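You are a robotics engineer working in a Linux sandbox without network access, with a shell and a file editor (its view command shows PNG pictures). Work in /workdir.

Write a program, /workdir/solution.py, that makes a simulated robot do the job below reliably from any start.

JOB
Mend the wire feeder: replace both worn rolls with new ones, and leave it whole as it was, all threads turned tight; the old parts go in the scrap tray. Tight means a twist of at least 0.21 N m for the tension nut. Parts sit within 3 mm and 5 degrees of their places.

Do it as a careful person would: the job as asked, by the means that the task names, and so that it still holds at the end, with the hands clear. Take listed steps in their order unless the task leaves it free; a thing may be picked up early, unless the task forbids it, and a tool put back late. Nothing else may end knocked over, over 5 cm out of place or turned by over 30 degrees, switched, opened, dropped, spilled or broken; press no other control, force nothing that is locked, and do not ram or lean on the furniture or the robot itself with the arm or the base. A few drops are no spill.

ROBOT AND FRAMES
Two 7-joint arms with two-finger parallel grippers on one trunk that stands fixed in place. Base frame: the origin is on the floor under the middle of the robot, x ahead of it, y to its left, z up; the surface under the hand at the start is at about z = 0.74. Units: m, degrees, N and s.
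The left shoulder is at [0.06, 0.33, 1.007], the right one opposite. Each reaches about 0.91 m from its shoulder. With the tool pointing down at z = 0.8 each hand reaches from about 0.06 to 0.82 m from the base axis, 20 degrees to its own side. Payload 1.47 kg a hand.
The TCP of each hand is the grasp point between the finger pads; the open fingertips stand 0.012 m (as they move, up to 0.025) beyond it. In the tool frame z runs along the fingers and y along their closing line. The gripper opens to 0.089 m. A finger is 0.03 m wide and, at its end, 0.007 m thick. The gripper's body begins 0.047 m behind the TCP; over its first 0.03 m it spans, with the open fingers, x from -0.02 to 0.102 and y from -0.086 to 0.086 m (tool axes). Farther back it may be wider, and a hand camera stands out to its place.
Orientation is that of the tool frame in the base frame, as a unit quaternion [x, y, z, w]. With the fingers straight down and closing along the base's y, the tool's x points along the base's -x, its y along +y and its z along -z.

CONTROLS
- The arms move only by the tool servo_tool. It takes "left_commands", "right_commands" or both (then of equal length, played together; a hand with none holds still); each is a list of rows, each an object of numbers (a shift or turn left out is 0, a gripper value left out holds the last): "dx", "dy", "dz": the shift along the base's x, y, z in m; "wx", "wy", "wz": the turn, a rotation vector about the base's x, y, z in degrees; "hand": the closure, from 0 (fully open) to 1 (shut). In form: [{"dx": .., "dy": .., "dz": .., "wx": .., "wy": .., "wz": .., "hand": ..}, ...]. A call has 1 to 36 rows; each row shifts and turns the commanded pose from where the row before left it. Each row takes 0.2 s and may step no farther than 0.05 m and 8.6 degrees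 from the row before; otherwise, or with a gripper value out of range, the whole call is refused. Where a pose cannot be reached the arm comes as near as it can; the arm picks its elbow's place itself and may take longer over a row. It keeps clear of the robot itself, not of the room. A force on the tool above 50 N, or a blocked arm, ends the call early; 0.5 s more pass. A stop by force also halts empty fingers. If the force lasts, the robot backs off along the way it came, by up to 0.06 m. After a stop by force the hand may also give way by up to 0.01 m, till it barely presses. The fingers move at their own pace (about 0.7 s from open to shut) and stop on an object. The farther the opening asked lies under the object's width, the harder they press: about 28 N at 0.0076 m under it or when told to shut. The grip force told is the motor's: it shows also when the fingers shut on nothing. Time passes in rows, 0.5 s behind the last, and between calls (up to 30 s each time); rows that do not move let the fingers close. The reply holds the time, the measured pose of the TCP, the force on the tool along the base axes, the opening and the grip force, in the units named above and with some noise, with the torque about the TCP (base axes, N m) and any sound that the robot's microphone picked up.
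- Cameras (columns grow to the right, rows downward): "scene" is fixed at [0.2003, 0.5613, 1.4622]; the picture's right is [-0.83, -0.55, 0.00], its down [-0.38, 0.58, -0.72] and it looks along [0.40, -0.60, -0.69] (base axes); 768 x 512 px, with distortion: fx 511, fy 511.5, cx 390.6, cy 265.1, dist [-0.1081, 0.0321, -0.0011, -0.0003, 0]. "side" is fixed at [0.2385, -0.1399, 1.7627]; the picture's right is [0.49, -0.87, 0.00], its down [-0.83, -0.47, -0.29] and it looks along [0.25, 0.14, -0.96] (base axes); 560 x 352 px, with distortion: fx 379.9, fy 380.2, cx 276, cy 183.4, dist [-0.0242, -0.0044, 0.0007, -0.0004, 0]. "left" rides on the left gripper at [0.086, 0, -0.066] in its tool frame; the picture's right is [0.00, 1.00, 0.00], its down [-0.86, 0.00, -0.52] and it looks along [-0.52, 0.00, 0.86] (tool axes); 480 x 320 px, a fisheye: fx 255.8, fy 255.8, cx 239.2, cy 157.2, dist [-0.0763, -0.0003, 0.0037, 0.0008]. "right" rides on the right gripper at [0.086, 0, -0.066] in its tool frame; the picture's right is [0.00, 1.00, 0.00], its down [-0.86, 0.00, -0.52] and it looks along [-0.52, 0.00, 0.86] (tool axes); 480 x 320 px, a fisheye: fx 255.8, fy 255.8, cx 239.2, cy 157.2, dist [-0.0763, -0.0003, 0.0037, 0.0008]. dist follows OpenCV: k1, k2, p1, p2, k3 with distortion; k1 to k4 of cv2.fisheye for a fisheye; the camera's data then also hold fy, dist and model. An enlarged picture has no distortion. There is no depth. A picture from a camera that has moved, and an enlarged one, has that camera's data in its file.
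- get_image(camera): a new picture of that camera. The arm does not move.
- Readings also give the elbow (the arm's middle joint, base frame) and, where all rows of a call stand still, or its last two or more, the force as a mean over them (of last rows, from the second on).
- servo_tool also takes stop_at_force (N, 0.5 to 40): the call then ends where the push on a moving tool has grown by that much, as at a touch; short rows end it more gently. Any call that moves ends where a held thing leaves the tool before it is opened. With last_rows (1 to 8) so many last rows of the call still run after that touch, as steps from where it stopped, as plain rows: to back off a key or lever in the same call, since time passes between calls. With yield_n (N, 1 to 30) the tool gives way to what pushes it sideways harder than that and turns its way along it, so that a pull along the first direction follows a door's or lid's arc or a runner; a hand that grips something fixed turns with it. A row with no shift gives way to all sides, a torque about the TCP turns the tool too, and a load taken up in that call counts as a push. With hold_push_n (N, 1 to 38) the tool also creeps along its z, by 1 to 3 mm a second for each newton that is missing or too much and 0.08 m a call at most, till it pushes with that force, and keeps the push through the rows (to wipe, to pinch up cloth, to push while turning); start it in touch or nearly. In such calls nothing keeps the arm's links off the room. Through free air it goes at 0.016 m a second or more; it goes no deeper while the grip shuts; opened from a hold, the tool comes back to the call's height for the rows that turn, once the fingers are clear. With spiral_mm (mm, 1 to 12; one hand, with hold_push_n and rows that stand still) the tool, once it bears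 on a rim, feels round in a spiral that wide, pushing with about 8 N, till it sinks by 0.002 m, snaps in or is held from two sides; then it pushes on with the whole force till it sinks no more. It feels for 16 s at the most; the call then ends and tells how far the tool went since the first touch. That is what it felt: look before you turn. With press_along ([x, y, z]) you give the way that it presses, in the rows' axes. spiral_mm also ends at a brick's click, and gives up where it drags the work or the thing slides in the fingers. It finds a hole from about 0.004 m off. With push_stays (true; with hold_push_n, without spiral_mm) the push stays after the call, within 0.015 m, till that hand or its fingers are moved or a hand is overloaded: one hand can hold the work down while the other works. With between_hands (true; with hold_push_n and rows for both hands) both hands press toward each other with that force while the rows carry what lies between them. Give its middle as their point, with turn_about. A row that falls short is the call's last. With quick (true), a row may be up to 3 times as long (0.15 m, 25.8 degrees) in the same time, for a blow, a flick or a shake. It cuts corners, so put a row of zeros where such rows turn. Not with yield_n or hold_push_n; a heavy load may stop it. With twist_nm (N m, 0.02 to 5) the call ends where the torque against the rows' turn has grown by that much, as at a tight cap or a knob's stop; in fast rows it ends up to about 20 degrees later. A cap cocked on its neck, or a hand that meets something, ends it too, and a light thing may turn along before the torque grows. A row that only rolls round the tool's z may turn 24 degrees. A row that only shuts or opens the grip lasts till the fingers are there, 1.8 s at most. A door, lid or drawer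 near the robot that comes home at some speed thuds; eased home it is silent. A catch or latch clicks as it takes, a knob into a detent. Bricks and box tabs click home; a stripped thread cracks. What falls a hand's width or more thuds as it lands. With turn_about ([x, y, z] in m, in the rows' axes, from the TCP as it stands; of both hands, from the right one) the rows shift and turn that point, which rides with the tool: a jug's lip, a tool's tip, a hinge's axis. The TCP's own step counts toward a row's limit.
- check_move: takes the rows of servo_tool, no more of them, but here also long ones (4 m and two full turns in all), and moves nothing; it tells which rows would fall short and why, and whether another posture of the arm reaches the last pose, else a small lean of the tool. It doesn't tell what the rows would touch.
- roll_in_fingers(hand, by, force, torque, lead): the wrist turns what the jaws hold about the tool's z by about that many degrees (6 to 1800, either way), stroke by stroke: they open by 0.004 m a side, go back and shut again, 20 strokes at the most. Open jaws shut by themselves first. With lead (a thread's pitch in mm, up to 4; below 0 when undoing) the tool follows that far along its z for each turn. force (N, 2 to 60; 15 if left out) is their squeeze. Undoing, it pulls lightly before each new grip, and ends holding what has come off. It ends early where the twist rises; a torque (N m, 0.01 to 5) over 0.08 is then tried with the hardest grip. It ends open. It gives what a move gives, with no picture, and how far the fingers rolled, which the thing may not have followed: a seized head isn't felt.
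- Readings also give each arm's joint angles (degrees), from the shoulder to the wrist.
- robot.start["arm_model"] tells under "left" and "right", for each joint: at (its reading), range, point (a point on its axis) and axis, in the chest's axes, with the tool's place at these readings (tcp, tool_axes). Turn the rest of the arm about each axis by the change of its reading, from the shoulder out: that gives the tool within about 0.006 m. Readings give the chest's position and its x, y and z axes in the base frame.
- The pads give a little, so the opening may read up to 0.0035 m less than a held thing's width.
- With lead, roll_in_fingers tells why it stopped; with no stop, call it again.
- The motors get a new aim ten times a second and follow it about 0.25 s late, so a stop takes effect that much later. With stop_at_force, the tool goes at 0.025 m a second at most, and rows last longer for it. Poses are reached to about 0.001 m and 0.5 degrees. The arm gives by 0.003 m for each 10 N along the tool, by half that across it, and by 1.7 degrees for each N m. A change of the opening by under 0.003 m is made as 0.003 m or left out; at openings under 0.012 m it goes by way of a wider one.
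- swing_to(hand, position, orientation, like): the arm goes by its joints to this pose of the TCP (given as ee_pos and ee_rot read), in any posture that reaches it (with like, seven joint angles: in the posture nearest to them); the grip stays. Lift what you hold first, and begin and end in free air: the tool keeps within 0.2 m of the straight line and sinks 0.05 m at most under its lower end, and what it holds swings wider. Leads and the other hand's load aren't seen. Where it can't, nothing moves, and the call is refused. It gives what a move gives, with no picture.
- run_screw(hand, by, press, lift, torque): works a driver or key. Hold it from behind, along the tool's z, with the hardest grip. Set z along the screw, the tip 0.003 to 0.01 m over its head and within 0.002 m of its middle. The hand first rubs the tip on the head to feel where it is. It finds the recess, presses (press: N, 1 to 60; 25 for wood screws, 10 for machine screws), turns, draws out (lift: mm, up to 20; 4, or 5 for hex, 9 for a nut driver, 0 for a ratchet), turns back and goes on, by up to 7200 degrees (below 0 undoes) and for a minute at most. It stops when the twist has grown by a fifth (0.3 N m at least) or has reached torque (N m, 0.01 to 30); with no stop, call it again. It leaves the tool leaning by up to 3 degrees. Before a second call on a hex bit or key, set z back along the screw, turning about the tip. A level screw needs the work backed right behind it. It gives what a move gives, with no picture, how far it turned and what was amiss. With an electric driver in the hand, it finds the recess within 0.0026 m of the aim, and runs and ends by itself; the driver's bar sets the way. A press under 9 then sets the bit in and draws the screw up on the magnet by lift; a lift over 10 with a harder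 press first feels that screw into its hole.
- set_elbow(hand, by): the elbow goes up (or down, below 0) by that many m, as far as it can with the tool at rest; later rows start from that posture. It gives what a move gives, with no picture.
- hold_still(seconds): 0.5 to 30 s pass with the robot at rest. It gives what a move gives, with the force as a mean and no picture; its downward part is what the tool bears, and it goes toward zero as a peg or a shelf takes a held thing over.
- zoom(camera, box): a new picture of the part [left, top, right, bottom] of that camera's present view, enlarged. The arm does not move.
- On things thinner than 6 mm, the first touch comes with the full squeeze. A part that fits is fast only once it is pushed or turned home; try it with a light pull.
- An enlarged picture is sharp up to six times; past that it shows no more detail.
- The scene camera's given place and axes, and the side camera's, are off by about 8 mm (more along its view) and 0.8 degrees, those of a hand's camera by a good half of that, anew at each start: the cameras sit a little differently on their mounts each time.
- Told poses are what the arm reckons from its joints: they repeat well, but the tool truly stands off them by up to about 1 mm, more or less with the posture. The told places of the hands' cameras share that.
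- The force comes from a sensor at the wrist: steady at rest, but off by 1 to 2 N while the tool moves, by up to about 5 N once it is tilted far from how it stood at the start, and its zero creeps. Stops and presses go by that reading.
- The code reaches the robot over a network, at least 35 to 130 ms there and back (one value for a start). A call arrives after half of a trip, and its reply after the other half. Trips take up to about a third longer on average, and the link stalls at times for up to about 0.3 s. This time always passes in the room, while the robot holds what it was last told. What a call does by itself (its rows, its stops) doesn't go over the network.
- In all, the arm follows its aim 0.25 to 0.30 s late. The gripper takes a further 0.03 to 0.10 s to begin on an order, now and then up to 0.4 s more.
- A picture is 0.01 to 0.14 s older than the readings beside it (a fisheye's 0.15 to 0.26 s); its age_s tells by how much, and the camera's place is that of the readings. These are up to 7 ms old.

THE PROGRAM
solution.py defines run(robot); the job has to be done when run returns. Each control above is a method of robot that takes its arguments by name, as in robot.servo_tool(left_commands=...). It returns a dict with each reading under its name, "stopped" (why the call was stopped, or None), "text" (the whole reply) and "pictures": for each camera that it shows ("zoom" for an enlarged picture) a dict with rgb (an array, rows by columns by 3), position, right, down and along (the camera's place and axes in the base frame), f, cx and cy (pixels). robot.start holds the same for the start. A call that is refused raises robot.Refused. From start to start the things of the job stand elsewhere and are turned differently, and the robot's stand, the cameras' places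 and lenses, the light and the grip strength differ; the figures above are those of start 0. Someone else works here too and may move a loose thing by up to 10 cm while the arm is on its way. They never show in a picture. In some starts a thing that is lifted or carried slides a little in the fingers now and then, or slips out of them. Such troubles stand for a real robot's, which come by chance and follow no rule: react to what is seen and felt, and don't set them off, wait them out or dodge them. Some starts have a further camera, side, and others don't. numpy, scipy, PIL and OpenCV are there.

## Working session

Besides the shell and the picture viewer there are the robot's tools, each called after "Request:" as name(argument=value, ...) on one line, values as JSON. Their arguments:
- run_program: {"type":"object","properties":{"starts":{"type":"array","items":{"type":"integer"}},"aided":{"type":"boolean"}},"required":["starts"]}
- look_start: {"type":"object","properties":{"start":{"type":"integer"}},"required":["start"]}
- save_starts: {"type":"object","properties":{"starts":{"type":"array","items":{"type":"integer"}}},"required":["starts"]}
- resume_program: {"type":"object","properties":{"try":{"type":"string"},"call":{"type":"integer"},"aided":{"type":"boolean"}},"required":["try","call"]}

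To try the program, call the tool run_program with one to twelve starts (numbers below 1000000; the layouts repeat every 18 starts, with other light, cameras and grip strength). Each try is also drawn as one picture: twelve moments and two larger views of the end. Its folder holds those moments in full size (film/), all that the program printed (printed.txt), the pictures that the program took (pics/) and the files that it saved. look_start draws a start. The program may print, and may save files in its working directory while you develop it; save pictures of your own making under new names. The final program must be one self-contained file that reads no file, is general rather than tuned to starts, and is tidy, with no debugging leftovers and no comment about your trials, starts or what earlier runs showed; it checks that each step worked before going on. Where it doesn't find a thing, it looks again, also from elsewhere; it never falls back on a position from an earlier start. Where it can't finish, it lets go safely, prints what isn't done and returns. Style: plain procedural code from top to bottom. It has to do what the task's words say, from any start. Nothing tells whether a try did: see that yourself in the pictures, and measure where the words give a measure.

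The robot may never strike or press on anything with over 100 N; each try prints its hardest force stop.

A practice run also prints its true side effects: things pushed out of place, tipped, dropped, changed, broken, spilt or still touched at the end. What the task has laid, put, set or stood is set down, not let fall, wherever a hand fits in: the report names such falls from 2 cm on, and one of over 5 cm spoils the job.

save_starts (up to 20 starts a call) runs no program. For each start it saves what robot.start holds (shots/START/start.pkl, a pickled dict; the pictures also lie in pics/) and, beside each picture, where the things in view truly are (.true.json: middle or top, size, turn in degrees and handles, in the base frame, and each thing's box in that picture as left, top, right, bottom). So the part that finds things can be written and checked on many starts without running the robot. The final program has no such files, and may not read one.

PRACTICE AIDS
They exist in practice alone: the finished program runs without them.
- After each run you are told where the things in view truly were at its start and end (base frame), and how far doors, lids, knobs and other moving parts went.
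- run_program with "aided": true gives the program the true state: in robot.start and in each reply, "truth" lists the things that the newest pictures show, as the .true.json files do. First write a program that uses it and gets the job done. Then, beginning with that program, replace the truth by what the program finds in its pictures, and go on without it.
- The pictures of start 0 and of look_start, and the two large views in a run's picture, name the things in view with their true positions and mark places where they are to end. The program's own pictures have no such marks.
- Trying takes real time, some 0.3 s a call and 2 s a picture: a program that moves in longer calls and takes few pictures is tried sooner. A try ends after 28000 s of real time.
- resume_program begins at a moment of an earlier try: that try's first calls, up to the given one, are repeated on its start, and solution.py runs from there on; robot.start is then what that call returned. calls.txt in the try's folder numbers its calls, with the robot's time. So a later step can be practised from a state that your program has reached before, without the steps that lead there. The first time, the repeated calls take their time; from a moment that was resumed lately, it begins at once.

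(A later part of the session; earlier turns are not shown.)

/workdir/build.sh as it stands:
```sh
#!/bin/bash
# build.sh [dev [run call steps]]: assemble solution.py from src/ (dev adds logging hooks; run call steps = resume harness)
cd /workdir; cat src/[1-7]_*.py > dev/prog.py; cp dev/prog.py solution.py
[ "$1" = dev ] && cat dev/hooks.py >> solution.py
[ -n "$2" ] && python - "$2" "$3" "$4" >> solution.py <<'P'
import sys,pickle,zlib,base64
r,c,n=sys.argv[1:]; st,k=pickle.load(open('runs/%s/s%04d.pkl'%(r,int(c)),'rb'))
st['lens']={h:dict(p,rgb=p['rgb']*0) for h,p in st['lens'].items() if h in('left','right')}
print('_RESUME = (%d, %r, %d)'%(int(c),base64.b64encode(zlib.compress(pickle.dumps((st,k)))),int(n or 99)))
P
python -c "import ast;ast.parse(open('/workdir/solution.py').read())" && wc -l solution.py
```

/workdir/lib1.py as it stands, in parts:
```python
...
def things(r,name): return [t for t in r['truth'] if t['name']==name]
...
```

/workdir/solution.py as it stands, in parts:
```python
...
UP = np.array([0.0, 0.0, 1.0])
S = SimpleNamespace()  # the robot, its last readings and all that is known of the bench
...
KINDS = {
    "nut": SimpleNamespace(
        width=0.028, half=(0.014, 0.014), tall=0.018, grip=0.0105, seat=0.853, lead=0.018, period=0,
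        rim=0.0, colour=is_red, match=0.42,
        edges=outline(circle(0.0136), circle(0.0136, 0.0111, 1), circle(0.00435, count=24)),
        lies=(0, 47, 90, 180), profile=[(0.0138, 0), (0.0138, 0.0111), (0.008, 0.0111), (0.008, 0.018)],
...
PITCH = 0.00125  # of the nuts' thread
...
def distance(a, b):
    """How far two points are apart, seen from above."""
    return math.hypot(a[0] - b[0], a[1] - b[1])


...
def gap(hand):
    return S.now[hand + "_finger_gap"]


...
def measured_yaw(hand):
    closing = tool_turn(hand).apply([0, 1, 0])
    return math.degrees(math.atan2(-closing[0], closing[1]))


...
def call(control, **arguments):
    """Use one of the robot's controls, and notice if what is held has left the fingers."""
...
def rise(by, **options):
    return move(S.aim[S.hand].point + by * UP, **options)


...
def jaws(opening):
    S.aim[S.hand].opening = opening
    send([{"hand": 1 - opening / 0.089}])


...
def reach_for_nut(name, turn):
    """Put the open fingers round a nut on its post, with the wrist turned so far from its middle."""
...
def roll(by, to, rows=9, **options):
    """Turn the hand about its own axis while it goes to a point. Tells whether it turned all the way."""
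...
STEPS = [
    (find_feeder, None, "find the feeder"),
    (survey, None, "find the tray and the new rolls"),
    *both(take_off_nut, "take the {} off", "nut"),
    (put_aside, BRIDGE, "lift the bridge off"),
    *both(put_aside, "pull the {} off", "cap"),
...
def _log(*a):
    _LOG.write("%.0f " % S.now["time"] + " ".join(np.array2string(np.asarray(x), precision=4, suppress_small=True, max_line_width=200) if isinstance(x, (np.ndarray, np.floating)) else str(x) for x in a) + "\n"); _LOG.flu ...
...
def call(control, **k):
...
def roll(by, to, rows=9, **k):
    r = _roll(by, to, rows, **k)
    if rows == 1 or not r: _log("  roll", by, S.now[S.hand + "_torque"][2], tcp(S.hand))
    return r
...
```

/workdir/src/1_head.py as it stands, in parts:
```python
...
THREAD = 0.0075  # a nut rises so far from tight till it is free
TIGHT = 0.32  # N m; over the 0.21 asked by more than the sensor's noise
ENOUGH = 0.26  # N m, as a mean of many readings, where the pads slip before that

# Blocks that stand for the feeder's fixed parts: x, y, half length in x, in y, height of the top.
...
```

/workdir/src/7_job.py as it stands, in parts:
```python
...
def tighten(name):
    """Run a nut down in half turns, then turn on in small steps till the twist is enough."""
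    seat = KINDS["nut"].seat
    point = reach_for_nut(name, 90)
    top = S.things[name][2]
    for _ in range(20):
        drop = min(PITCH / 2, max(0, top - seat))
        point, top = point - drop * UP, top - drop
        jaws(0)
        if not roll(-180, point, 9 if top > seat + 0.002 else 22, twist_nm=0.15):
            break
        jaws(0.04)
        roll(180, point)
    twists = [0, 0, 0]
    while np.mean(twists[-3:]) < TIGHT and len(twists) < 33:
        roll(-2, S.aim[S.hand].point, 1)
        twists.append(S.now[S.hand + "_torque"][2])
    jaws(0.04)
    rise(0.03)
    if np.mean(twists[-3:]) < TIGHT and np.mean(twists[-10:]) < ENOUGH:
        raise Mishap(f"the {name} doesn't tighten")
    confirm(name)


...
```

```bash
cd /workdir; grep -n "=====" runs/040_start302/log.txt | tail -8; awk '/===== tighten left/{f=1} f' runs/040_start302/log.txt | cut -c1-130 | head -150
```

```text
161:808 > persist ===== fit_roll right new roll call 605
172:876 > persist ===== fit_cap left cap call 649
184:925 > persist ===== fit_cap right cap call 693
195:972 > persist ===== put_on pressure bridge call 734
212:1054 > persist ===== start_nut left nut call 793
223:1105 > persist ===== start_nut right nut call 832
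237:1156 > persist ===== tighten left nut call 874
349:1414 > persist ===== tighten right nut call 1088
1156 > persist ===== tighten left nut call 874
1164   drift [0.3, -41.9, -26.2, 138.1, -17.3, 81.2, -87.2] [ 0.2993 -0.5008  1.0298]
1168   drift [-33.7, -17.5, 32.2, 131.5, 10.4, 63.7, -29.1] [0.4534 0.3197 0.9703]
1174   m114 left nut q2.15 [0.6072 0.142  0.8605 0.0664 0.     0.    ] d [ 0.2 -0.1 -0.1  0.   0.   0. ]
1274   call 939 stopped in row 3 (left hand): the torque grew by the amount  [] [0.6065 0.1418 0.8648] [-0.5 -0.2 -0.3]
1274   roll -180 -0.09 [0.6065 0.1418 0.8648]
1275   roll -2 0.18 [0.6065 0.1418 0.8648]
1276   roll -2 0.17 [0.6065 0.1419 0.8648]
1277   roll -2 0.2 [0.6065 0.1418 0.8648]
1277   roll -2 0.23 [0.6065 0.1419 0.8648]
1278   roll -2 0.22 [0.6066 0.1419 0.8648]
1279   roll -2 0.28 [0.6066 0.1419 0.8648]
1280   roll -2 0.26 [0.6067 0.1419 0.8648]
1281   roll -2 0.31 [0.6067 0.1419 0.8648]
1282   roll -2 0.35 [0.6067 0.1419 0.8648]
1282   roll -2 0.24 [0.6067 0.1419 0.8647]
1283   roll -2 0.21 [0.6067 0.1419 0.8647]
1284   roll -2 0.19 [0.6067 0.1419 0.8647]
1285   roll -2 0.19 [0.6067 0.1419 0.8647]
1286   roll -2 0.14 [0.6067 0.1419 0.8647]
1286   roll -2 0.18 [0.6067 0.1419 0.8647]
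1287   roll -2 0.18 [0.6066 0.1419 0.8647]
1288   roll -2 0.16 [0.6067 0.142  0.8647]
1289   roll -2 0.12 [0.6067 0.1419 0.8647]
1290   roll -2 0.11 [0.6067 0.142  0.8647]
1290   roll -2 0.05 [0.6066 0.142  0.8646]
1291   roll -2 0.03 [0.6066 0.142  0.8646]
1292   roll -2 0.07 [0.6066 0.142  0.8646]
1293   roll -2 0.24 [0.6066 0.142  0.8646]
1294   roll -2 0.26 [0.6066 0.142  0.8646]
1294   roll -2 0.38 [0.6066 0.1421 0.8646]
1295   roll -2 0.22 [0.6066 0.1421 0.8646]
1296   roll -2 0.24 [0.6066 0.1421 0.8646]
1297   roll -2 0.22 [0.6066 0.1422 0.8646]
1298   roll -2 0.16 [0.6065 0.1422 0.8646]
1298   roll -2 0.19 [0.6065 0.1423 0.8646]
1300 > recover left nut
1304 > find_again left nut
1311   p007 look_down_on None
1311   p008 identify [0.6297 0.1795 0.752  0.     0.     0.    ]
1311   m115 left nut q0.55 [ 0.6288  0.175   0.7581 56.9167  0.     47.    ] d [-1.  -1.3 -0.  -0.6  0.   0. ]
1311   p009 identify [0.6387 0.187  0.759  0.     0.     0.    ]
1311   p010 identify [0.5532 0.016  0.759  0.     0.     0.    ]
1311   m116 left nut q1.88 [0.6073 0.1421 0.8532 0.     0.     0.    ] d [0.1 0.1 0.2 0.  0.  0. ]
1320   p011 look_down_on None
1320   m117 left nut q1.99 [0.607  0.1416 0.8532 0.     0.     0.    ] d [-0.3 -0.6  0.2  0.   0.   0. ]
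1320 < find_again < search [0.607  0.1416 0.853  0.     0.     0.    ]
1326   m118 left nut q1.83 [0.607 0.142 0.853 0.    0.    0.   ] d [0.  0.4 0.  0.  0.  0. ]
1331   call 1001 stopped in row 3 (left hand): the torque grew by the amount  [] [0.6058 0.1418 0.8635] [-0.5 -1.  -0.4]
1331   roll -180 -0.09 [0.6058 0.1418 0.8635]
1332   roll -2 0.34 [0.6061 0.1419 0.8635]
1333   roll -2 0.23 [0.6065 0.1419 0.8637]
1334   roll -2 0.22 [0.6065 0.1419 0.8637]
1334   roll -2 0.26 [0.6066 0.1419 0.8637]
1335   roll -2 0.22 [0.6066 0.142  0.8637]
1336   roll -2 0.16 [0.6066 0.142  0.8637]
1337   roll -2 0.16 [0.6065 0.142  0.8637]
1338   roll -2 0.18 [0.6069 0.1421 0.8636]
1338   roll -2 0.17 [0.6068 0.142  0.8636]
1339   roll -2 0.13 [0.6068 0.142  0.8635]
1340   roll -2 0.11 [0.6072 0.142  0.8632]
1342   roll -2 0.02 [0.6071 0.142  0.863 ]
1343   roll -2 0.05 [0.6069 0.142  0.8629]
1343   roll -2 0.13 [0.6071 0.142  0.8629]
1344   roll -2 0.22 [0.6071 0.142  0.8629]
1345   roll -2 0.27 [0.6071 0.142  0.8629]
1346   roll -2 0.36 [0.607  0.142  0.8628]
1347   roll -2 0.28 [0.607  0.142  0.8628]
1347   roll -2 0.31 [0.6068 0.1421 0.8629]
1348   roll -2 0.26 [0.6068 0.1421 0.8628]
1349   roll -2 0.23 [0.6067 0.1422 0.8627]
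1350   roll -2 0.2 [0.6067 0.1422 0.8627]
1351   roll -2 0.21 [0.6063 0.1424 0.8626]
1351   roll -2 0.2 [0.6061 0.1425 0.8626]
1352   roll -2 0.19 [0.6061 0.1425 0.8626]
1353   roll -2 0.17 [0.6062 0.1425 0.8626]
1354   roll -2 0.12 [0.606  0.1426 0.8626]
1355   roll -2 0.13 [0.6061 0.1426 0.8626]
1355   roll -2 0.01 [0.6063 0.1426 0.8627]
1356   roll -2 0.07 [0.6062 0.1427 0.8628]
1360 > recover left nut
1363 > find_again left nut
1369   p012 look_down_on None
1369   p013 identify [0.5905 0.1825 0.752  0.     0.     0.    ]
1369   p014 identify [0.5875 0.193  0.759  0.     0.     0.    ]
1369   p015 identify [0.661  0.1795 0.759  0.     0.     0.    ]
1369   m119 left nut q1.94 [0.6071 0.1419 0.8529 0.     0.     0.    ] d [-1.4 -0.2 -0.1  0.   0.   0. ]
1378   p016 look_down_on None
1378   m120 left nut q1.83 [0.6073 0.1416 0.8528 0.     0.     0.    ] d [ 0.2 -0.2 -0.2  0.   0.   0. ]
1378 < find_again < search [0.6074 0.1416 0.853  0.     0.     0.    ]
1384   m121 left nut q1.73 [0.6073 0.1418 0.8531 0.     0.     0.    ] d [-0.1  0.2  0.1  0.   0.   0. ]
1393   call 1066 stopped in row 3 (left hand): the torque grew by the amount  [] [0.6082 0.1423 0.8626] [-0.1  0.4 -0.8]
1393   roll -180 -0.12 [0.6082 0.1423 0.8626]
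1395   roll -2 0.23 [0.6081 0.1423 0.8626]
1396   roll -2 0.21 [0.6082 0.1422 0.8626]
1397   roll -2 0.3 [0.6082 0.1422 0.8626]
1398   roll -2 0.26 [0.6083 0.1422 0.8625]
1399   roll -2 0.21 [0.6084 0.1421 0.8625]
1400   roll -2 0.22 [0.6081 0.142  0.8625]
1400   roll -2 0.22 [0.6081 0.142  0.8624]
1401   roll -2 0.18 [0.6082 0.142  0.8624]
1402   roll -2 0.14 [0.6081 0.1419 0.8624]
1403   roll -2 0.15 [0.6083 0.1419 0.8624]
1404   roll -2 0.1 [0.608  0.1419 0.8624]
1404   roll -2 0.09 [0.6078 0.1419 0.8624]
1405   roll -2 0.07 [0.6079 0.1418 0.8624]
1406   roll -2 0.17 [0.608  0.1418 0.8625]
1407   roll -2 0.2 [0.6081 0.1418 0.8625]
1408   roll -2 0.3 [0.6082 0.1417 0.8626]
1408   roll -2 0.37 [0.6081 0.1417 0.8626]
1409   roll -2 0.29 [0.6079 0.1416 0.8627]
1414   m122 left nut q1.88 [0.6071 0.142  0.853  0.0664 0.     0.    ] d [-0.1 -0.1 -0.   0.   0.   0. ]
1414 > persist ===== tighten right nut call 1088
1419   drift [-5.5, -40.1, -22.0, 138.1, -14.1, 80.2, -90.0] [0.3011 0.5    1.0315]
1431   m123 right nut q1.96 [ 0.6072 -0.0419  0.8607  0.0664  0.      0.    ] d [-0.1  0.3 -0.2  0.   0.   0. ]
1530   call 1150 stopped in row 3 (right hand): the torque grew by the amount [] [ 0.6073 -0.0422  0.8648] [-1.3  1.2  0.9]
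1530   roll -180 -0.18 [ 0.6073 -0.0422  0.8648]
1531   roll -2 0.16 [ 0.6073 -0.0421  0.8648]
1531   roll -2 0.22 [ 0.6073 -0.0421  0.8648]
1532   roll -2 0.21 [ 0.6073 -0.0421  0.8648]
1533   roll -2 0.22 [ 0.6073 -0.0421  0.8648]
1534   roll -2 0.27 [ 0.6073 -0.0422  0.8648]
1535   roll -2 0.27 [ 0.6072 -0.0421  0.8647]
1535   roll -2 0.31 [ 0.6072 -0.0421  0.8647]
1536   roll -2 0.31 [ 0.6072 -0.0422  0.8647]
1537   roll -2 0.25 [ 0.6072 -0.0421  0.8647]
1538   roll -2 0.24 [ 0.6071 -0.0421  0.8647]
1539   roll -2 0.21 [ 0.6071 -0.042   0.8647]
1539   roll -2 0.19 [ 0.6071 -0.042   0.8647]
1540   roll -2 0.16 [ 0.6071 -0.0421  0.8647]
1541   roll -2 0.16 [ 0.6071 -0.0422  0.8647]
1542   roll -2 0.14 [ 0.6072 -0.0423  0.8646]
1543   roll -2 0.12 [ 0.6071 -0.0422  0.8646]
1544   roll -2 0.12 [ 0.607  -0.0421  0.8646]
1544   roll -2 0.07 [ 0.6068 -0.0419  0.8644]
1545   roll -2 0.01 [ 0.6071 -0.0424  0.8644]
1546   roll -2 0.02 [ 0.6072 -0.0425  0.8644]
1547   roll -2 0.15 [ 0.6072 -0.0425  0.8644]
1548   roll -2 0.23 [ 0.6072 -0.0425  0.8644]
1548   roll -2 0.26 [ 0.6071 -0.0424  0.8644]
1549   roll -2 0.23 [ 0.607  -0.0422  0.8644]
1550   roll -2 0.28 [ 0.607  -0.0421  0.8644]
1551   roll -2 0.18 [ 0.6071 -0.0423  0.8644]
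1552   roll -2 0.21 [ 0.607  -0.0421  0.8644]
1552   roll -2 0.2 [ 0.607  -0.0421  0.8644]
1553   roll -2 0.18 [ 0.6069 -0.042   0.8643]
1554   roll -2 0.17 [ 0.6069 -0.042   0.8643]
1556 > recover right nut
1559 > find_again right nut
1566   p017 look_down_on None
```

```bash
cd /workdir; for s in 300 301 303 304 305 306 307 308 309 310 311; do echo $s; awk '/===== tighten/{printf "\n   "} /  roll /{printf "%s ", $4}' runs/040_start$s/log.txt; echo; done
```

```text
300

   -0.15 0.21 0.26 0.24 0.27 0.27 0.23 0.21 0.2 0.19 0.18 0.13 0.14 0.14 0.08 0.18 0.29 0.27 0.37 0.38 
   -0.08 0.19 0.22 0.2 0.25 0.28 0.29 0.25 0.29 0.36 0.37 
301

   -0.14 0.15 0.19 0.21 0.26 0.2 0.26 0.25 0.21 0.22 0.13 0.13 0.16 0.28 0.34 0.35 
   -0.13 0.13 0.19 0.24 0.18 0.2 0.16 0.1 0.2 0.19 0.29 0.29 0.31 0.28 0.38 
303

   -0.07 0.22 0.28 0.29 0.28 0.29 0.28 0.31 0.26 0.24 0.24 0.19 0.18 0.17 0.11 0.05 0.2 0.25 0.34 0.39 
   0.0 0.08 0.13 0.21 0.21 0.16 0.22 0.29 0.29 0.31 0.33 0.36 
304

   -0.13 0.15 0.18 0.23 0.23 0.25 0.28 0.31 0.33 0.32 
   -0.12 0.14 0.17 0.23 0.22 0.19 0.14 0.16 0.08 0.19 0.27 0.23 0.26 0.34 0.28 0.32 0.37 
305

   -0.13 0.13 0.14 0.17 0.18 0.24 0.25 0.22 0.33 0.31 0.33 
   -0.17 0.13 0.25 0.25 0.24 0.31 0.29 0.34 0.31 0.41 
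306

   -0.13 0.13 0.16 0.24 0.24 0.25 0.28 0.3 0.29 0.39 
   -0.15 0.16 0.19 0.17 0.14 0.24 0.26 0.27 0.27 0.28 0.36 0.32 
307

   -0.14 0.13 0.19 0.22 0.21 0.09 0.13 0.23 0.28 0.31 0.36 0.34 
   -0.12 0.2 0.13 0.21 0.21 0.21 0.13 0.11 0.18 0.21 0.27 0.3 0.27 0.33 0.37 
308

   -0.17 0.21 0.2 0.25 0.23 0.21 0.23 0.36 0.34 0.28 
   -0.17 0.17 0.12 0.19 0.24 0.27 0.3 0.26 0.35 0.27 0.31 0.3 0.18 0.24 0.2 0.21 0.16 0.19 0.15 0.16 0.14 0.1 0.02 0.14 0.21 0.3 0.34 0.32 
309

   -0.14 0.15 0.2 0.18 0.23 0.22 0.27 0.24 0.28 0.38 0.38 
   -0.15 0.12 0.17 0.26 0.21 0.2 0.17 0.14 0.13 0.04 0.2 0.2 0.27 0.27 0.22 0.34 0.34 0.4 
310

   -0.14 0.17 0.15 0.21 0.23 0.26 0.28 0.34 0.33 0.33 
   -0.17 0.19 0.23 0.19 0.27 0.26 0.34 0.33 0.42 
311

   -0.14 0.16 0.16 0.18 0.24 0.26 0.28 0.27 0.29 0.37 0.24 0.43 
   -0.15 0.16 0.13 0.24 0.22 0.25 0.3 0.31 0.36 
```

```bash
cd /workdir; cat > dev/x_nut.py <<'E'

def _tq(n=6):
    v = []
    for _ in range(n):
        r = call("hold_still", seconds=0.5); v.append(r[S.hand + "_torque"][2])
    return np.round(v, 2).tolist(), round(float(np.mean(v)), 3), r[S.hand + "_grasp_force"], round(gap(S.hand), 4), round(measured_yaw(S.hand), 1)
def x_nut(name):
    seat = KINDS["nut"].seat
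    point = reach_for_nut(name, 90)
    top = S.things[name][2]
    _log("X zero", _tq(16))
    r = call("hold_still", seconds=5); _log("X text", r["text"])
    _log("X long", [call("hold_still", seconds=4)[S.hand + "_torque"][2] for _ in range(8)])
    for _ in range(20):
        drop = min(PITCH / 2, max(0, top - seat))
        point, top = point - drop * UP, top - drop
        jaws(0)
        if not roll(-180, point, 9 if top > seat + 0.002 else 22, twist_nm=0.15):
            _log("X text", S.now["text"])
            break
        jaws(0.04)
        roll(180, point)
    _log("X stop", _tq())
    for i in range(26):
        roll(-2, S.aim[S.hand].point, 1)
        _log("X step", i, S.now[S.hand + "_torque"][2], _tq())
    jaws(0.04); _log("X open", _tq(16))
    jaws(0); _log("X shut", _tq())
    for i in range(30):
        roll(2, S.aim[S.hand].point, 1)
        _log("X back", i, S.now[S.hand + "_torque"][2], _tq())
    jaws(0.04); rise(0.03)
STEPS[:] = [(x_nut, "left nut", "")] * 30
E
./build.sh dev 040_start302 874 1; cat dev/x_nut.py >> solution.py; grep -o "grasp_force[^,]*" runs/040_start302/calls.txt | head -3; head -c 600 runs/040_start302/calls.txt
```

```text
1566 solution.py
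1 2.0 s servo_tool
2 3.7 s swing_to
3 5.7 s servo_tool
4 6.9 s swing_to
5 8.5 s servo_tool
6 9.5 s swing_to
7 10.6 s hold_still
8 10.6 s get_image
9 12.7 s servo_tool
10 13.6 s swing_to
11 14.6 s hold_still
12 14.7 s zoom
13 15.8 s servo_tool
14 16.6 s swing_to
15 17.7 s hold_still
16 17.7 s zoom
17 19.0 s servo_tool
18 19.8 s swing_to
19 21.0 s hold_still
20 21.0 s zoom
21 22.1 s servo_tool
22 22.9 s swing_to
23 24.4 s servo_tool
24 25.4 s hold_still
25 25.5 s zoom
26 26.4 s servo_tool
27 28.2 s servo_tool
28 29.1 s swing_to
29 30.9 s servo_tool
30 32.1 s swing_to
31 33.5 s servo_tool
32 34.6
```

Request:
resume_program(try="040_start302", call=874)

```text
start 302: the program ran to its end; ended at 1774 s after 516 calls; force stops 0; side effects: none; picture: runs/041_start302/film.png
truly, at the start (base frame, m): new roll middle [0.747, 0.199, 0.747], turned 15.0 degrees; new roll middle [0.496, 0.247, 0.747], turned -57.0 degrees; pressure bridge middle [0.631, 0.05, 0.821], turned -90.0 degrees; roll cap middle [0.615, 0.09, 0.817], turned -90.0 degrees; roll cap middle [0.615, 0.01, 0.817], turned -90.0 degrees; tension nut middle [0.607, 0.142, 0.844], turned -90.0 degrees; tension nut middle [0.607, -0.042, 0.844], turned -90.0 degrees; worn roll middle [0.615, 0.09, 0.801], turned -90.0 degrees; worn roll middle [0.615, 0.01, 0.801], turned -90.0 degrees; scrap top [0.566, -0.172, 0.744], turned -115.0 degrees; scrap tray middle [0.566, -0.172, 0.757], turned -115.0 degrees
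truly, at the end (base frame, m): new roll middle [0.615, 0.01, 0.801], turned 150.0 degrees; new roll middle [0.615, 0.09, 0.801], turned -31.0 degrees; pressure bridge middle [0.631, 0.05, 0.821], turned -90.0 degrees; roll cap middle [0.615, 0.09, 0.817], turned 75.0 degrees; roll cap middle [0.615, 0.01, 0.817], turned 0.0 degrees; tension nut middle [0.607, 0.142, 0.844], turned 73.0 degrees; tension nut middle [0.607, -0.042, 0.851], turned 88.0 degrees; worn roll middle [0.578, -0.146, 0.751], turned 69.0 degrees; worn roll middle [0.552, -0.201, 0.751], turned -115.0 degrees; scrap top [0.566, -0.172, 0.744], turned -115.0 degrees; leaflet middle [0.933, 0.032, 0.873], turned -81.0 degrees; scrap tray middle [0.566, -0.172, 0.757], turned -115.0 degrees
```

```bash
cd /workdir; grep -A14 "X text" runs/041_start302/log.txt | cut -c1-260 | head -50; grep " X " runs/041_start302/log.txt | cut -c1-170
```

```text
1201 X text time: 1201.1
left_ee_pos: [0.6069, 0.142, 0.8716]
left_ee_rot: [0.974, 0.225, -0.001, 0.0]
left_wrist_force: [-0.2, -0.3, -0.5]
left_mean force: [-0.29, -0.44, -0.41]
left_torque: [0.05, 0.0, 0.0]
left_finger_gap: 0.04
left_grasp_force: 0.0
left_joint angles: [18.9, 26.1, 0.0, 98.1, 0.0, 55.9, 44.9]
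left_elbow: [0.2269, 0.2729, 1.2471]
right_ee_pos: [0.3004, -0.4998, 1.0298]
right_ee_rot: [0.818, 0.575, 0.0, 0.0]
right_wrist_force: [-0.7, 0.5, 0.0]
right_mean force: [-0.69, 0.33, 0.17]
right_torque: [-0.08, -0.14, -0.02]
--
1340 X text time: 1340.3
left_ee_pos: [0.6068, 0.1421, 0.8638]
left_ee_rot: [0.981, 0.193, -0.002, 0.0]
left_wrist_force: [-0.2, -0.3, -0.5]
left_torque: [0.15, -0.03, -0.08]
left_finger_gap: 0.0277
left_grasp_force: 19.8
left_joint angles: [18.8, 26.7, 0.1, 98.5, 0.1, 54.9, 41.0]
left_elbow: [0.2289, 0.272, 1.245]
right_ee_pos: [0.3004, -0.4998, 1.0298]
right_ee_rot: [0.818, 0.575, 0.0, 0.0]
right_wrist_force: [-0.4, 0.6, -0.3]
right_torque: [-0.11, -0.1, -0.02]
right_finger_gap: 0.04
right_grasp_force: 0.1
1196 X zero ([0.0, 0.0, 0.0, 0.0, 0.0, 0.0, 0.0, 0.0, 0.0, 0.0, 0.0, 0.0, 0.0, 0.0, 0.0, 0.0], 0.0, 0.1, 0.04, -154.0)
1201 X text time: 1201.1
1238 X long [0.0, 0.0, 0.0, 0.0, 0.0, 0.0, 0.0, 0.0]
1340 X text time: 1340.3
1346 X stop ([-0.04, -0.03, -0.03, -0.03, -0.03, -0.03], -0.032, 20.1, 0.0277, -157.6)
1354 X step 0 0.07 ([0.03, 0.01, 0.01, 0.01, 0.01, 0.01], 0.013, 20.2, 0.0277, -159.7)
1361 X step 1 0.05 ([0.03, -0.03, -0.03, -0.04, -0.03, -0.06], -0.027, 19.9, 0.0272, -161.8)
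1368 X step 2 0.08 ([0.03, 0.04, 0.02, 0.0, -0.02, -0.02], 0.008, 20.5, 0.0272, -163.9)
1375 X step 3 0.08 ([0.04, 0.01, 0.01, 0.0, -0.03, -0.04], -0.002, 19.7, 0.0272, -166.0)
1382 X step 4 0.13 ([0.06, 0.03, 0.05, 0.03, 0.0, 0.0], 0.028, 20.0, 0.0272, -167.8)
1389 X step 5 0.08 ([0.08, 0.04, 0.02, 0.02, 0.0, 0.01], 0.028, 19.6, 0.0272, -169.7)
1396 X step 6 0.14 ([0.06, 0.03, 0.09, 0.07, 0.01, -0.01], 0.042, 20.0, 0.0272, -171.7)
1403 X step 7 0.17 ([0.04, 0.01, 0.0, 0.1, -0.02, 0.02], 0.025, 19.7, 0.0272, -173.9)
1410 X step 8 0.18 ([0.13, 0.14, 0.08, 0.06, 0.09, 0.0], 0.083, 19.8, 0.0272, -175.8)
1418 X step 9 0.19 ([0.11, 0.18, -0.02, 0.02, 0.06, 0.09], 0.073, 19.6, 0.0269, -177.8)
1424 X step 10 0.25 ([0.15, 0.07, 0.08, 0.1, 0.11, 0.1], 0.102, 19.7, 0.0272, -179.8)
1432 X step 11 0.26 ([0.15, 0.07, 0.03, 0.05, 0.16, 0.05], 0.085, 19.6, 0.0272, 178.3)
1439 X step 12 0.28 ([0.21, 0.09, 0.12, 0.12, 0.17, 0.15], 0.143, 19.5, 0.0272, 176.3)
1446 X step 13 0.27 ([0.09, 0.11, 0.08, 0.2, 0.14, -0.01], 0.102, 19.9, 0.0272, 174.5)
1453 X step 14 0.34 ([0.14, 0.18, 0.22, 0.19, 0.08, 0.0], 0.135, 20.1, 0.0272, 172.3)
1460 X step 15 0.38 ([-0.01, 0.14, -0.01, 0.11, 0.02, -0.03], 0.037, 20.0, 0.0272, 170.5)
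1467 X step 16 0.35 ([0.23, 0.15, 0.14, 0.19, 0.12, 0.11], 0.157, 19.8, 0.0272, 168.4)
1474 X step 17 0.29 ([0.26, 0.09, 0.18, 0.14, 0.04, 0.11], 0.137, 19.8, 0.0277, 166.3)
1481 X step 18 0.24 ([0.18, 0.11, 0.12, 0.19, 0.08, 0.11], 0.132, 19.8, 0.0277, 164.4)
1489 X step 19 0.22 ([0.19, 0.05, 0.08, -0.03, 0.0, 0.08], 0.062, 19.6, 0.0277, 162.5)
1496 X step 20 0.24 ([0.22, 0.0, 0.15, -0.02, 0.02, 0.08], 0.075, 19.4, 0.028, 160.2)
1503 X step 21 0.23 ([0.11, 0.13, 0.09, 0.12, 0.1, 0.06], 0.102, 19.6, 0.028, 158.2)
1510 X step 22 0.19 ([0.07, 0.16, 0.03, -0.03, 0.06, 0.03], 0.053, 19.7, 0.028, 156.2)
1517 X step 23 0.19 ([0.08, 0.07, -0.02, 0.08, -0.05, 0.02], 0.03, 19.9, 0.028, 154.2)
1524 X step 24 0.18 ([0.02, 0.11, -0.05, -0.05, -0.02, 0.1], 0.018, 20.0, 0.028, 152.2)
1532 X step 25 0.14 ([0.11, 0.08, -0.02, -0.08, -0.09, 0.02], 0.003, 20.0, 0.0277, 150.1)
1551 X open ([0.0, 0.0, 0.0, 0.0, 0.0, 0.0, 0.0, 0.0, 0.0, 0.0, 0.0, 0.0, 0.0, 0.0, 0.0, 0.0], 0.0, 0.1, 0.0395, 150.1)
1558 X shut ([0.07, -0.13, -0.06, -0.04, 0.08, 0.01], -0.012, 20.3, 0.0277, 150.0)
1565 X back 0 -0.15 ([-0.1, -0.08, -0.06, -0.01, -0.01, -0.06], -0.053, 20.1, 0.028, 152.0)
1572 X back 1 -0.07 ([-0.02, -0.06, -0.02, -0.01, -0.08, 0.04], -0.025, 19.6, 0.028, 154.1)
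1579 X back 2 -0.13 ([-0.08, -0.05, -0.04, 0.01, 0.02, -0.02], -0.027, 19.8, 0.028, 156.2)
1586 X back 3 -0.12 ([-0.07, -0.05, 0.03, 0.01, 0.0, -0.01], -0.015, 19.7, 0.028, 158.1)
1594 X back 4 -0.12 ([-0.05, -0.04, -0.05, 0.02, 0.02, 0.03], -0.012, 19.9, 0.028, 160.1)
1601 X back 5 -0.14 ([-0.06, -0.02, 0.0, -0.04, 0.0, -0.04], -0.027, 19.7, 0.0277, 162.2)
1608 X back 6 -0.1 ([-0.06, -0.02, -0.02, 0.01, -0.01, 0.0], -0.017, 19.6, 0.0277, 163.9)
1615 X back 7 -0.14 ([-0.05, -0.03, -0.03, 0.02, 0.06, 0.06], 0.005, 19.9, 0.0277, 166.0)
1622 X back 8 0.12 ([0.14, 0.12, 0.12, 0.12, 0.11, 0.11], 0.12, 19.9, 0.0272, 168.3)
1629 X back 9 -0.05 ([-0.02, 0.07, -0.04, 0.06, 0.07, 0.02], 0.027, 19.7, 0.0272, 170.2)
1636 X back 10 -0.05 ([-0.04, -0.08, -0.04, 0.0, 0.01, -0.06], -0.035, 20.0, 0.0272, 172.1)
1643 X back 11 -0.1 ([-0.07, -0.11, -0.06, -0.05, -0.08, -0.07], -0.073, 19.9, 0.0272, 174.0)
1650 X back 12 -0.11 ([-0.12, -0.09, -0.13, -0.1, -0.09, -0.13], -0.11, 19.8, 0.0272, 175.9)
1658 X back 13 -0.12 ([-0.12, -0.09, -0.07, -0.08, -0.08, -0.05], -0.082, 20.1, 0.0277, 178.1)
1664 X back 14 -0.15 ([-0.09, -0.06, -0.06, -0.08, -0.07, -0.04], -0.067, 20.4, 0.0277, -179.8)
1672 X back 15 -0.16 ([-0.12, -0.1, -0.07, -0.09, -0.1, -0.08], -0.093, 19.9, 0.0277, -177.9)
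1679 X back 16 -0.14 ([-0.07, -0.04, -0.03, 0.0, -0.07, -0.02], -0.038, 20.1, 0.028, -175.9)
1686 X back 17 -0.15 ([-0.13, -0.05, -0.06, -0.05, -0.06, -0.05], -0.067, 20.4, 0.028, -173.8)
1693 X back 18 -0.15 ([-0.06, -0.05, -0.04, -0.04, -0.04, -0.03], -0.043, 19.9, 0.028, -171.6)
1700 X back 19 -0.13 ([-0.08, -0.02, -0.04, -0.04, -0.03, -0.09], -0.05, 20.3, 0.028, -169.9)
1707 X back 20 -0.16 ([-0.03, -0.07, -0.07, -0.01, -0.04, -0.01], -0.038, 19.8, 0.028, -167.7)
1714 X back 21 -0.08 ([-0.08, -0.04, -0.01, 0.02, 0.03, -0.06], -0.023, 19.6, 0.0277, -165.9)
1721 X back 22 -0.09 ([0.02, -0.06, 0.02, 0.02, -0.01, 0.03], 0.003, 20.2, 0.0277, -163.6)
1728 X back 23 -0.06 ([0.0, -0.05, -0.03, -0.02, 0.02, 0.12], 0.007, 20.5, 0.0277, -161.9)
1735 X back 24 0.02 ([0.09, 0.04, 0.11, 0.02, 0.11, 0.07], 0.073, 19.8, 0.0272, -159.5)
1742 X back 25 -0.08 ([-0.07, -0.02, 0.02, 0.08, 0.03, 0.06], 0.017, 19.9, 0.0272, -157.7)
1750 X back 26 -0.17 ([-0.1, -0.06, -0.04, -0.05, 0.06, 0.02], -0.028, 19.7, 0.0272, -155.8)
1757 X back 27 -0.19 ([-0.11, 0.02, -0.03, -0.04, 0.02, -0.07], -0.035, 19.8, 0.0272, -153.9)
1764 X back 28 -0.17 ([-0.08, -0.03, -0.02, -0.07, -0.04, 0.02], -0.037, 19.5, 0.0272, -151.8)
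1771 X back 29 -0.23 ([-0.13, 0.01, -0.06, -0.01, -0.02, -0.02], -0.038, 20.0, 0.0272, -149.7)
```

```bash
cd /workdir; cat > dev/x_nut2.py <<'E'

def _ny(name):
    r = call("get_image", camera=S.hand)
    t = [t for t in r["truth"] if t["name"] == "tension nut" and distance(t.get("centre", t.get("middle")), S.places[name]) < 0.01]
    return (t[0]["yaw"], t[0]["centre"][2]) if t else None
def x_nut(name):
    seat = KINDS["nut"].seat
    point = reach_for_nut(name, 90)
    top = S.things[name][2]
    for _ in range(20):
        drop = min(PITCH / 2, max(0, top - seat))
        point, top = point - drop * UP, top - drop
        jaws(0)
        ok = roll(-180, point, 9 if top > seat + 0.002 else 22, twist_nm=0.15)
        _log("X half", ok, S.now[S.hand + "_torque"][2], round(measured_yaw(S.hand), 1), _ny(name))
        if not ok: break
        jaws(0.04)
        roll(180, point)
    for i in range(45):
        roll(-2, S.aim[S.hand].point, 1)
        _log("X step", i, S.now[S.hand + "_torque"][2], round(measured_yaw(S.hand), 1), _ny(name), gap(S.hand))
    jaws(0.04); _log("X open", _ny(name))
    jaws(0); _log("X shut", _ny(name))
    for i in range(45):
        roll(2, S.aim[S.hand].point, 1)
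        _log("X back", i, S.now[S.hand + "_torque"][2], round(measured_yaw(S.hand), 1), _ny(name), gap(S.hand))
    jaws(0.04); rise(0.03)
STEPS[:] = [(x_nut, "left nut", "")] * 30
E
./build.sh dev 040_start302 874 1; cat dev/x_nut2.py >> solution.py; cat shots/0/pics/*left*.true.json 2>/dev/null | head -c 900
```

```text
1566 solution.py
{"time_s": 0.0, "things": [{"name": "new roll", "centre": [0.434, -0.05, 0.747], "size": [0.039, 0.04, 0.014], "yaw": -115.0, "tilt": 0, "foot_top_z": [0.74, 0.754], "box": [141, 53, 170, 83]}, {"name": "new roll", "centre": [0.433, 0.267, 0.747], "size": [0.039, 0.04, 0.014], "yaw": -46.0, "tilt": 0, "foot_top_z": [0.74, 0.754], "box": [344, 59, 374, 88]}, {"name": "pressure bridge", "centre": [0.581, -0.05, 0.821], "size": [0.208, 0.072, 0.071], "yaw": -90.0, "tilt": 0, "foot_top_z": [0.786, 0.857], "box": [89, 146, 223, 204]}, {"name": "roll cap", "centre": [0.565, -0.01, 0.817], "size": [0.026, 0.026, 0.017], "yaw": -90.0, "tilt": 0, "foot_top_z": [0.808, 0.825], "box": [171, 156, 184, 175]}, {"name": "roll cap", "centre": [0.565, -0.09, 0.817], "size": [0.026, 0.026, 0.017], "yaw": -90.0, "tilt": 0, "foot_top_z": [0.808, 0.825], "box": [122, 156, 135, 173]}, {"name": "tension nut", 
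```

Request:
resume_program(try="040_start302", call=874, aided=true)

```text
start 302: the program ran to its end; ended at 1361 s after 268 calls; force stops 0; side effects: none; picture: runs/042_start302/film.png
truly, at the start (base frame, m): new roll middle [0.747, 0.199, 0.747], turned 15.0 degrees; new roll middle [0.496, 0.247, 0.747], turned -57.0 degrees; pressure bridge middle [0.631, 0.05, 0.821], turned -90.0 degrees; roll cap middle [0.615, 0.09, 0.817], turned -90.0 degrees; roll cap middle [0.615, 0.01, 0.817], turned -90.0 degrees; tension nut middle [0.607, 0.142, 0.844], turned -90.0 degrees; tension nut middle [0.607, -0.042, 0.844], turned -90.0 degrees; worn roll middle [0.615, 0.09, 0.801], turned -90.0 degrees; worn roll middle [0.615, 0.01, 0.801], turned -90.0 degrees; scrap top [0.566, -0.172, 0.744], turned -115.0 degrees; scrap tray middle [0.566, -0.172, 0.757], turned -115.0 degrees
truly, at the end (base frame, m): new roll middle [0.615, 0.01, 0.801], turned 150.0 degrees; new roll middle [0.615, 0.09, 0.801], turned -31.0 degrees; pressure bridge middle [0.631, 0.05, 0.821], turned -90.0 degrees; roll cap middle [0.615, 0.09, 0.817], turned 75.0 degrees; tension nut middle [0.607, 0.142, 0.844], turned 140.0 degrees; tension nut middle [0.607, -0.042, 0.851], turned 88.0 degrees; worn roll middle [0.578, -0.146, 0.751], turned 69.0 degrees; worn roll middle [0.552, -0.201, 0.751], turned -115.0 degrees; scrap top [0.566, -0.172, 0.744], turned -115.0 degrees; leaflet middle [0.933, 0.032, 0.873], turned -81.0 degrees; scrap tray middle [0.566, -0.172, 0.757], turned -115.0 degrees
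```

```bash
cd /workdir; grep " X " runs/042_start302/log.txt | cut -c1-170
```

```text
1184 X half True 0.02 25.7 (-89.0, 0.851)
1191 X half True 0.02 25.9 (91.0, 0.85)
1198 X half True 0.02 25.8 (-89.0, 0.85)
1205 X half True 0.02 26.1 (90.0, 0.849)
1212 X half True 0.02 25.7 (-90.0, 0.848)
1219 X half True 0.02 25.7 (89.0, 0.848)
1226 X half True 0.01 25.9 (-91.0, 0.847)
1233 X half True -0.01 26.0 (88.0, 0.846)
1243 X half True -0.02 25.9 (-92.0, 0.846)
1253 X half True 0.02 26.0 (88.0, 0.845)
1262 X half True 0.02 26.1 (-92.0, 0.845)
1273 X half True 0.11 26.2 (88.0, 0.844)
1279 X half False -0.09 -172.8 (82.0, 0.844)
1280 X step 0 0.2 -174.4 (80.0, 0.844) 0.0272
1281 X step 1 0.19 -176.2 (79.0, 0.844) 0.0272
1282 X step 2 0.2 -178.1 (77.0, 0.844) 0.0269
1282 X step 3 0.24 -180.0 (75.0, 0.844) 0.0272
1283 X step 4 0.23 178.1 (74.0, 0.844) 0.0272
1284 X step 5 0.32 175.8 (72.0, 0.844) 0.0272
1285 X step 6 0.27 173.9 (71.0, 0.844) 0.0272
1286 X step 7 0.29 172.0 (70.0, 0.844) 0.0272
1287 X step 8 0.32 170.2 (68.0, 0.844) 0.0272
1288 X step 9 0.25 167.8 (68.0, 0.844) 0.0277
1288 X step 10 0.23 166.0 (68.0, 0.844) 0.0277
1289 X step 11 0.22 163.8 (68.0, 0.844) 0.0277
1290 X step 12 0.22 161.9 (68.0, 0.844) 0.028
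1291 X step 13 0.19 159.7 (68.0, 0.844) 0.028
1292 X step 14 0.19 157.9 (68.0, 0.844) 0.028
1293 X step 15 0.17 155.8 (67.0, 0.844) 0.028
1294 X step 16 0.12 153.8 (67.0, 0.844) 0.028
1294 X step 17 0.13 151.6 (67.0, 0.844) 0.0277
1295 X step 18 0.05 149.7 (67.0, 0.844) 0.0277
1296 X step 19 0.09 147.7 (67.0, 0.844) 0.0277
1297 X step 20 0.01 145.6 (67.0, 0.844) 0.0272
1298 X step 21 0.18 143.8 (67.0, 0.844) 0.0272
1299 X step 22 0.22 142.1 (67.0, 0.844) 0.0269
1300 X step 23 0.27 139.9 (67.0, 0.844) 0.0272
1300 X step 24 0.26 138.1 (67.0, 0.844) 0.0272
1301 X step 25 0.28 135.8 (66.0, 0.844) 0.0277
1302 X step 26 0.24 134.1 (66.0, 0.844) 0.0277
1303 X step 27 0.23 131.7 (66.0, 0.844) 0.028
1304 X step 28 0.2 129.9 (66.0, 0.844) 0.028
1305 X step 29 0.15 127.8 (66.0, 0.844) 0.028
1306 X step 30 0.19 125.9 (66.0, 0.844) 0.028
1306 X step 31 0.17 123.9 (66.0, 0.844) 0.028
1307 X step 32 0.15 121.7 (66.0, 0.844) 0.028
1308 X step 33 0.1 119.8 (66.0, 0.844) 0.0277
1309 X step 34 0.11 117.8 (66.0, 0.844) 0.0277
1310 X step 35 0.02 115.6 (66.0, 0.844) 0.0277
1311 X step 36 0.05 113.5 (66.0, 0.844) 0.0272
1312 X step 37 0.24 111.8 (66.0, 0.844) 0.0272
1312 X step 38 0.27 110.1 (66.0, 0.844) 0.0272
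1313 X step 39 0.36 108.0 (66.0, 0.844) 0.0272
1314 X step 40 0.29 106.1 (65.0, 0.844) 0.0277
1315 X step 41 0.22 103.8 (65.0, 0.844) 0.0277
1316 X step 42 0.18 101.9 (65.0, 0.844) 0.0277
1317 X step 43 0.17 99.9 (65.0, 0.844) 0.028
1318 X step 44 0.18 97.9 (65.0, 0.844) 0.028
1319 X open (65.0, 0.844)
1320 X shut (65.0, 0.844)
1321 X back 0 -0.1 99.1 (65.0, 0.844) 0.028
1322 X back 1 -0.09 101.0 (65.0, 0.844) 0.0277
1322 X back 2 -0.1 103.4 (65.0, 0.844) 0.0277
1324 X back 3 -0.05 105.4 (65.0, 0.844) 0.0277
1324 X back 4 -0.02 107.5 (65.0, 0.844) 0.0272
1325 X back 5 -0.21 109.0 (65.0, 0.844) 0.0272
1326 X back 6 -0.27 110.8 (65.0, 0.844) 0.0272
1327 X back 7 -0.28 112.8 (66.0, 0.844) 0.0272
1328 X back 8 -0.27 114.7 (67.0, 0.844) 0.0272
1329 X back 9 -0.31 116.7 (69.0, 0.844) 0.0272
1330 X back 10 -0.25 119.0 (71.0, 0.844) 0.0272
1330 X back 11 -0.25 121.0 (72.0, 0.844) 0.0272
1331 X back 12 -0.25 122.9 (74.0, 0.844) 0.0277
1332 X back 13 -0.19 124.9 (76.0, 0.844) 0.0277
1333 X back 14 -0.17 127.0 (78.0, 0.844) 0.0277
1334 X back 15 -0.07 128.9 (80.0, 0.844) 0.0277
1335 X back 16 -0.15 131.2 (82.0, 0.844) 0.0277
1336 X back 17 -0.09 133.1 (84.0, 0.844) 0.0277
1336 X back 18 -0.05 135.0 (86.0, 0.844) 0.0277
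1337 X back 19 -0.06 137.0 (88.0, 0.844) 0.0277
1338 X back 20 -0.07 139.1 (90.0, 0.844) 0.0277
1339 X back 21 -0.04 141.2 (92.0, 0.844) 0.0277
1340 X back 22 -0.02 143.3 (94.0, 0.844) 0.0277
1341 X back 23 0.01 145.3 (96.0, 0.844) 0.0277
1342 X back 24 -0.03 147.5 (99.0, 0.844) 0.0277
1342 X back 25 -0.03 149.4 (101.0, 0.844) 0.0272
1343 X back 26 -0.01 151.5 (103.0, 0.844) 0.0272
1344 X back 27 -0.03 153.3 (105.0, 0.844) 0.0272
1345 X back 28 0.01 155.4 (107.0, 0.844) 0.0272
1346 X back 29 0.02 157.5 (109.0, 0.844) 0.0272
1347 X back 30 -0.01 159.3 (111.0, 0.844) 0.0272
1348 X back 31 0.02 161.5 (113.0, 0.844) 0.0272
1348 X back 32 -0.02 163.3 (115.0, 0.844) 0.0272
1349 X back 33 0.0 165.5 (117.0, 0.844) 0.0272
1350 X back 34 -0.01 167.1 (119.0, 0.844) 0.0272
1351 X back 35 -0.02 169.3 (121.0, 0.844) 0.0272
1352 X back 36 -0.03 171.4 (124.0, 0.844) 0.0272
1353 X back 37 0.01 173.3 (126.0, 0.844) 0.0272
1354 X back 38 0.0 175.3 (127.0, 0.844) 0.0272
1354 X back 39 -0.03 177.3 (130.0, 0.844) 0.0272
1355 X back 40 -0.01 179.5 (132.0, 0.844) 0.0272
1356 X back 41 0.0 -178.6 (134.0, 0.844) 0.0272
1357 X back 42 -0.03 -176.7 (136.0, 0.844) 0.0272
1358 X back 43 -0.01 -174.6 (138.0, 0.844) 0.0272
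1359 X back 44 -0.02 -172.4 (140.0, 0.844) 0.0272
```

```bash
cd /workdir; python - <<'E'
def sub(p,a,b):
    s=open(p).read(); assert s.count(a)==1,a
    open(p,'w').write(s.replace(a,b))
sub('src/7_job.py',"""    twists = [0, 0, 0]
    while np.mean(twists[-3:]) < TIGHT and len(twists) < 33:
        roll(-2, S.aim[S.hand].point, 1)
        twists.append(S.now[S.hand + "_torque"][2])
    jaws(0.04)
    rise(0.03)
    if np.mean(twists[-3:]) < TIGHT and np.mean(twists[-10:]) < ENOUGH:
""","""    twists, reached = [0, 0], 0
    while reached < TIGHT and len(twists) < 40:
        roll(-2, S.aim[S.hand].point, 1)
        twists.append(S.now[S.hand + "_torque"][2])
        reached = max(reached, np.mean(twists[-3:]))
    jaws(0.04)
    rise(0.03)
    if reached < ENOUGH:
""")
sub('src/1_head.py',"""TIGHT = 0.32  # N m; over the 0.21 asked by more than the sensor's noise
ENOUGH = 0.26  # N m, as a mean of many readings, where the pads slip before that
""","""TIGHT = 0.31  # N m, the twist aimed at
ENOUGH = 0.255  # N m, where the pads slip before that; over the 0.21 asked by more than the readings scatter
""")
E
./build.sh dev; grep -E "===== (take_off_nut left|put_aside pressure)" runs/040_start302/log.txt; awk '/===== tighten/{printf "\n   "} /  roll /{printf "%s ", $4}' runs/040_start302/log.txt | tail -1 | cut -c1-1200
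```

```text
1566 solution.py
147 > persist ===== take_off_nut left nut call 148
462 > persist ===== put_aside pressure bridge call 348
   -0.18 0.16 0.22 0.21 0.22 0.27 0.27 0.31 0.31 0.25 0.24 0.21 0.19 0.16 0.16 0.14 0.12 0.12 0.07 0.01 0.02 0.15 0.23 0.26 0.23 0.28 0.18 0.21 0.2 0.18 0.17 -0.09 0.23 0.2 0.13 0.15 0.17 0.15 0.1 0.12 0.08 0.06 0.17 0.26 0.28 0.37 0.26 0.21 0.2 0.21 0.2 0.16 0.14 0.14 0.12 0.08 0.1 0.1 0.18 0.27 0.31 0.3 -0.05 0.25 0.22 0.19 0.2 0.13 0.17 0.14 0.12 0.08 0.08 0.02 0.0 0.19 0.26 0.3 0.26 0.19 0.2 0.18 0.17 0.16 0.12 0.11 0.11 0.08 0.07 0.02 0.18 0.23 0.25 -0.09 0.22 0.18 0.25 0.2 0.23 0.2 0.19 0.16 0.15 0.13 0.08 0.02 0.13 0.16 0.24 0.33 0.26 0.24 0.22 0.22 0.22 0.2 0.16 0.17 0.13 0.09 0.1 0.03 0.16 0.25 -0.14 0.34 0.13 0.21 0.21 0.21 0.21 0.18 0.14 0.12 0.1 0.11 0.08 0.05 0.15 0.22 0.35 0.34 0.22 0.24 0.23 0.21 0.18 0.15 0.13 0.12 0.1 0.08 0.02 0.15 0.18 -0.18 0.2 0.16 0.28 0.25 0.22 0.16 0.19 0.12 0.12 0.13 0.07 0.05 0.03 -0.01 0.19 0.22 0.25 0.24 0.19 0.21 0.2 0.17 0.17 0.14 0.11 0.1 0.07 0.06 0.02 0.15 
```

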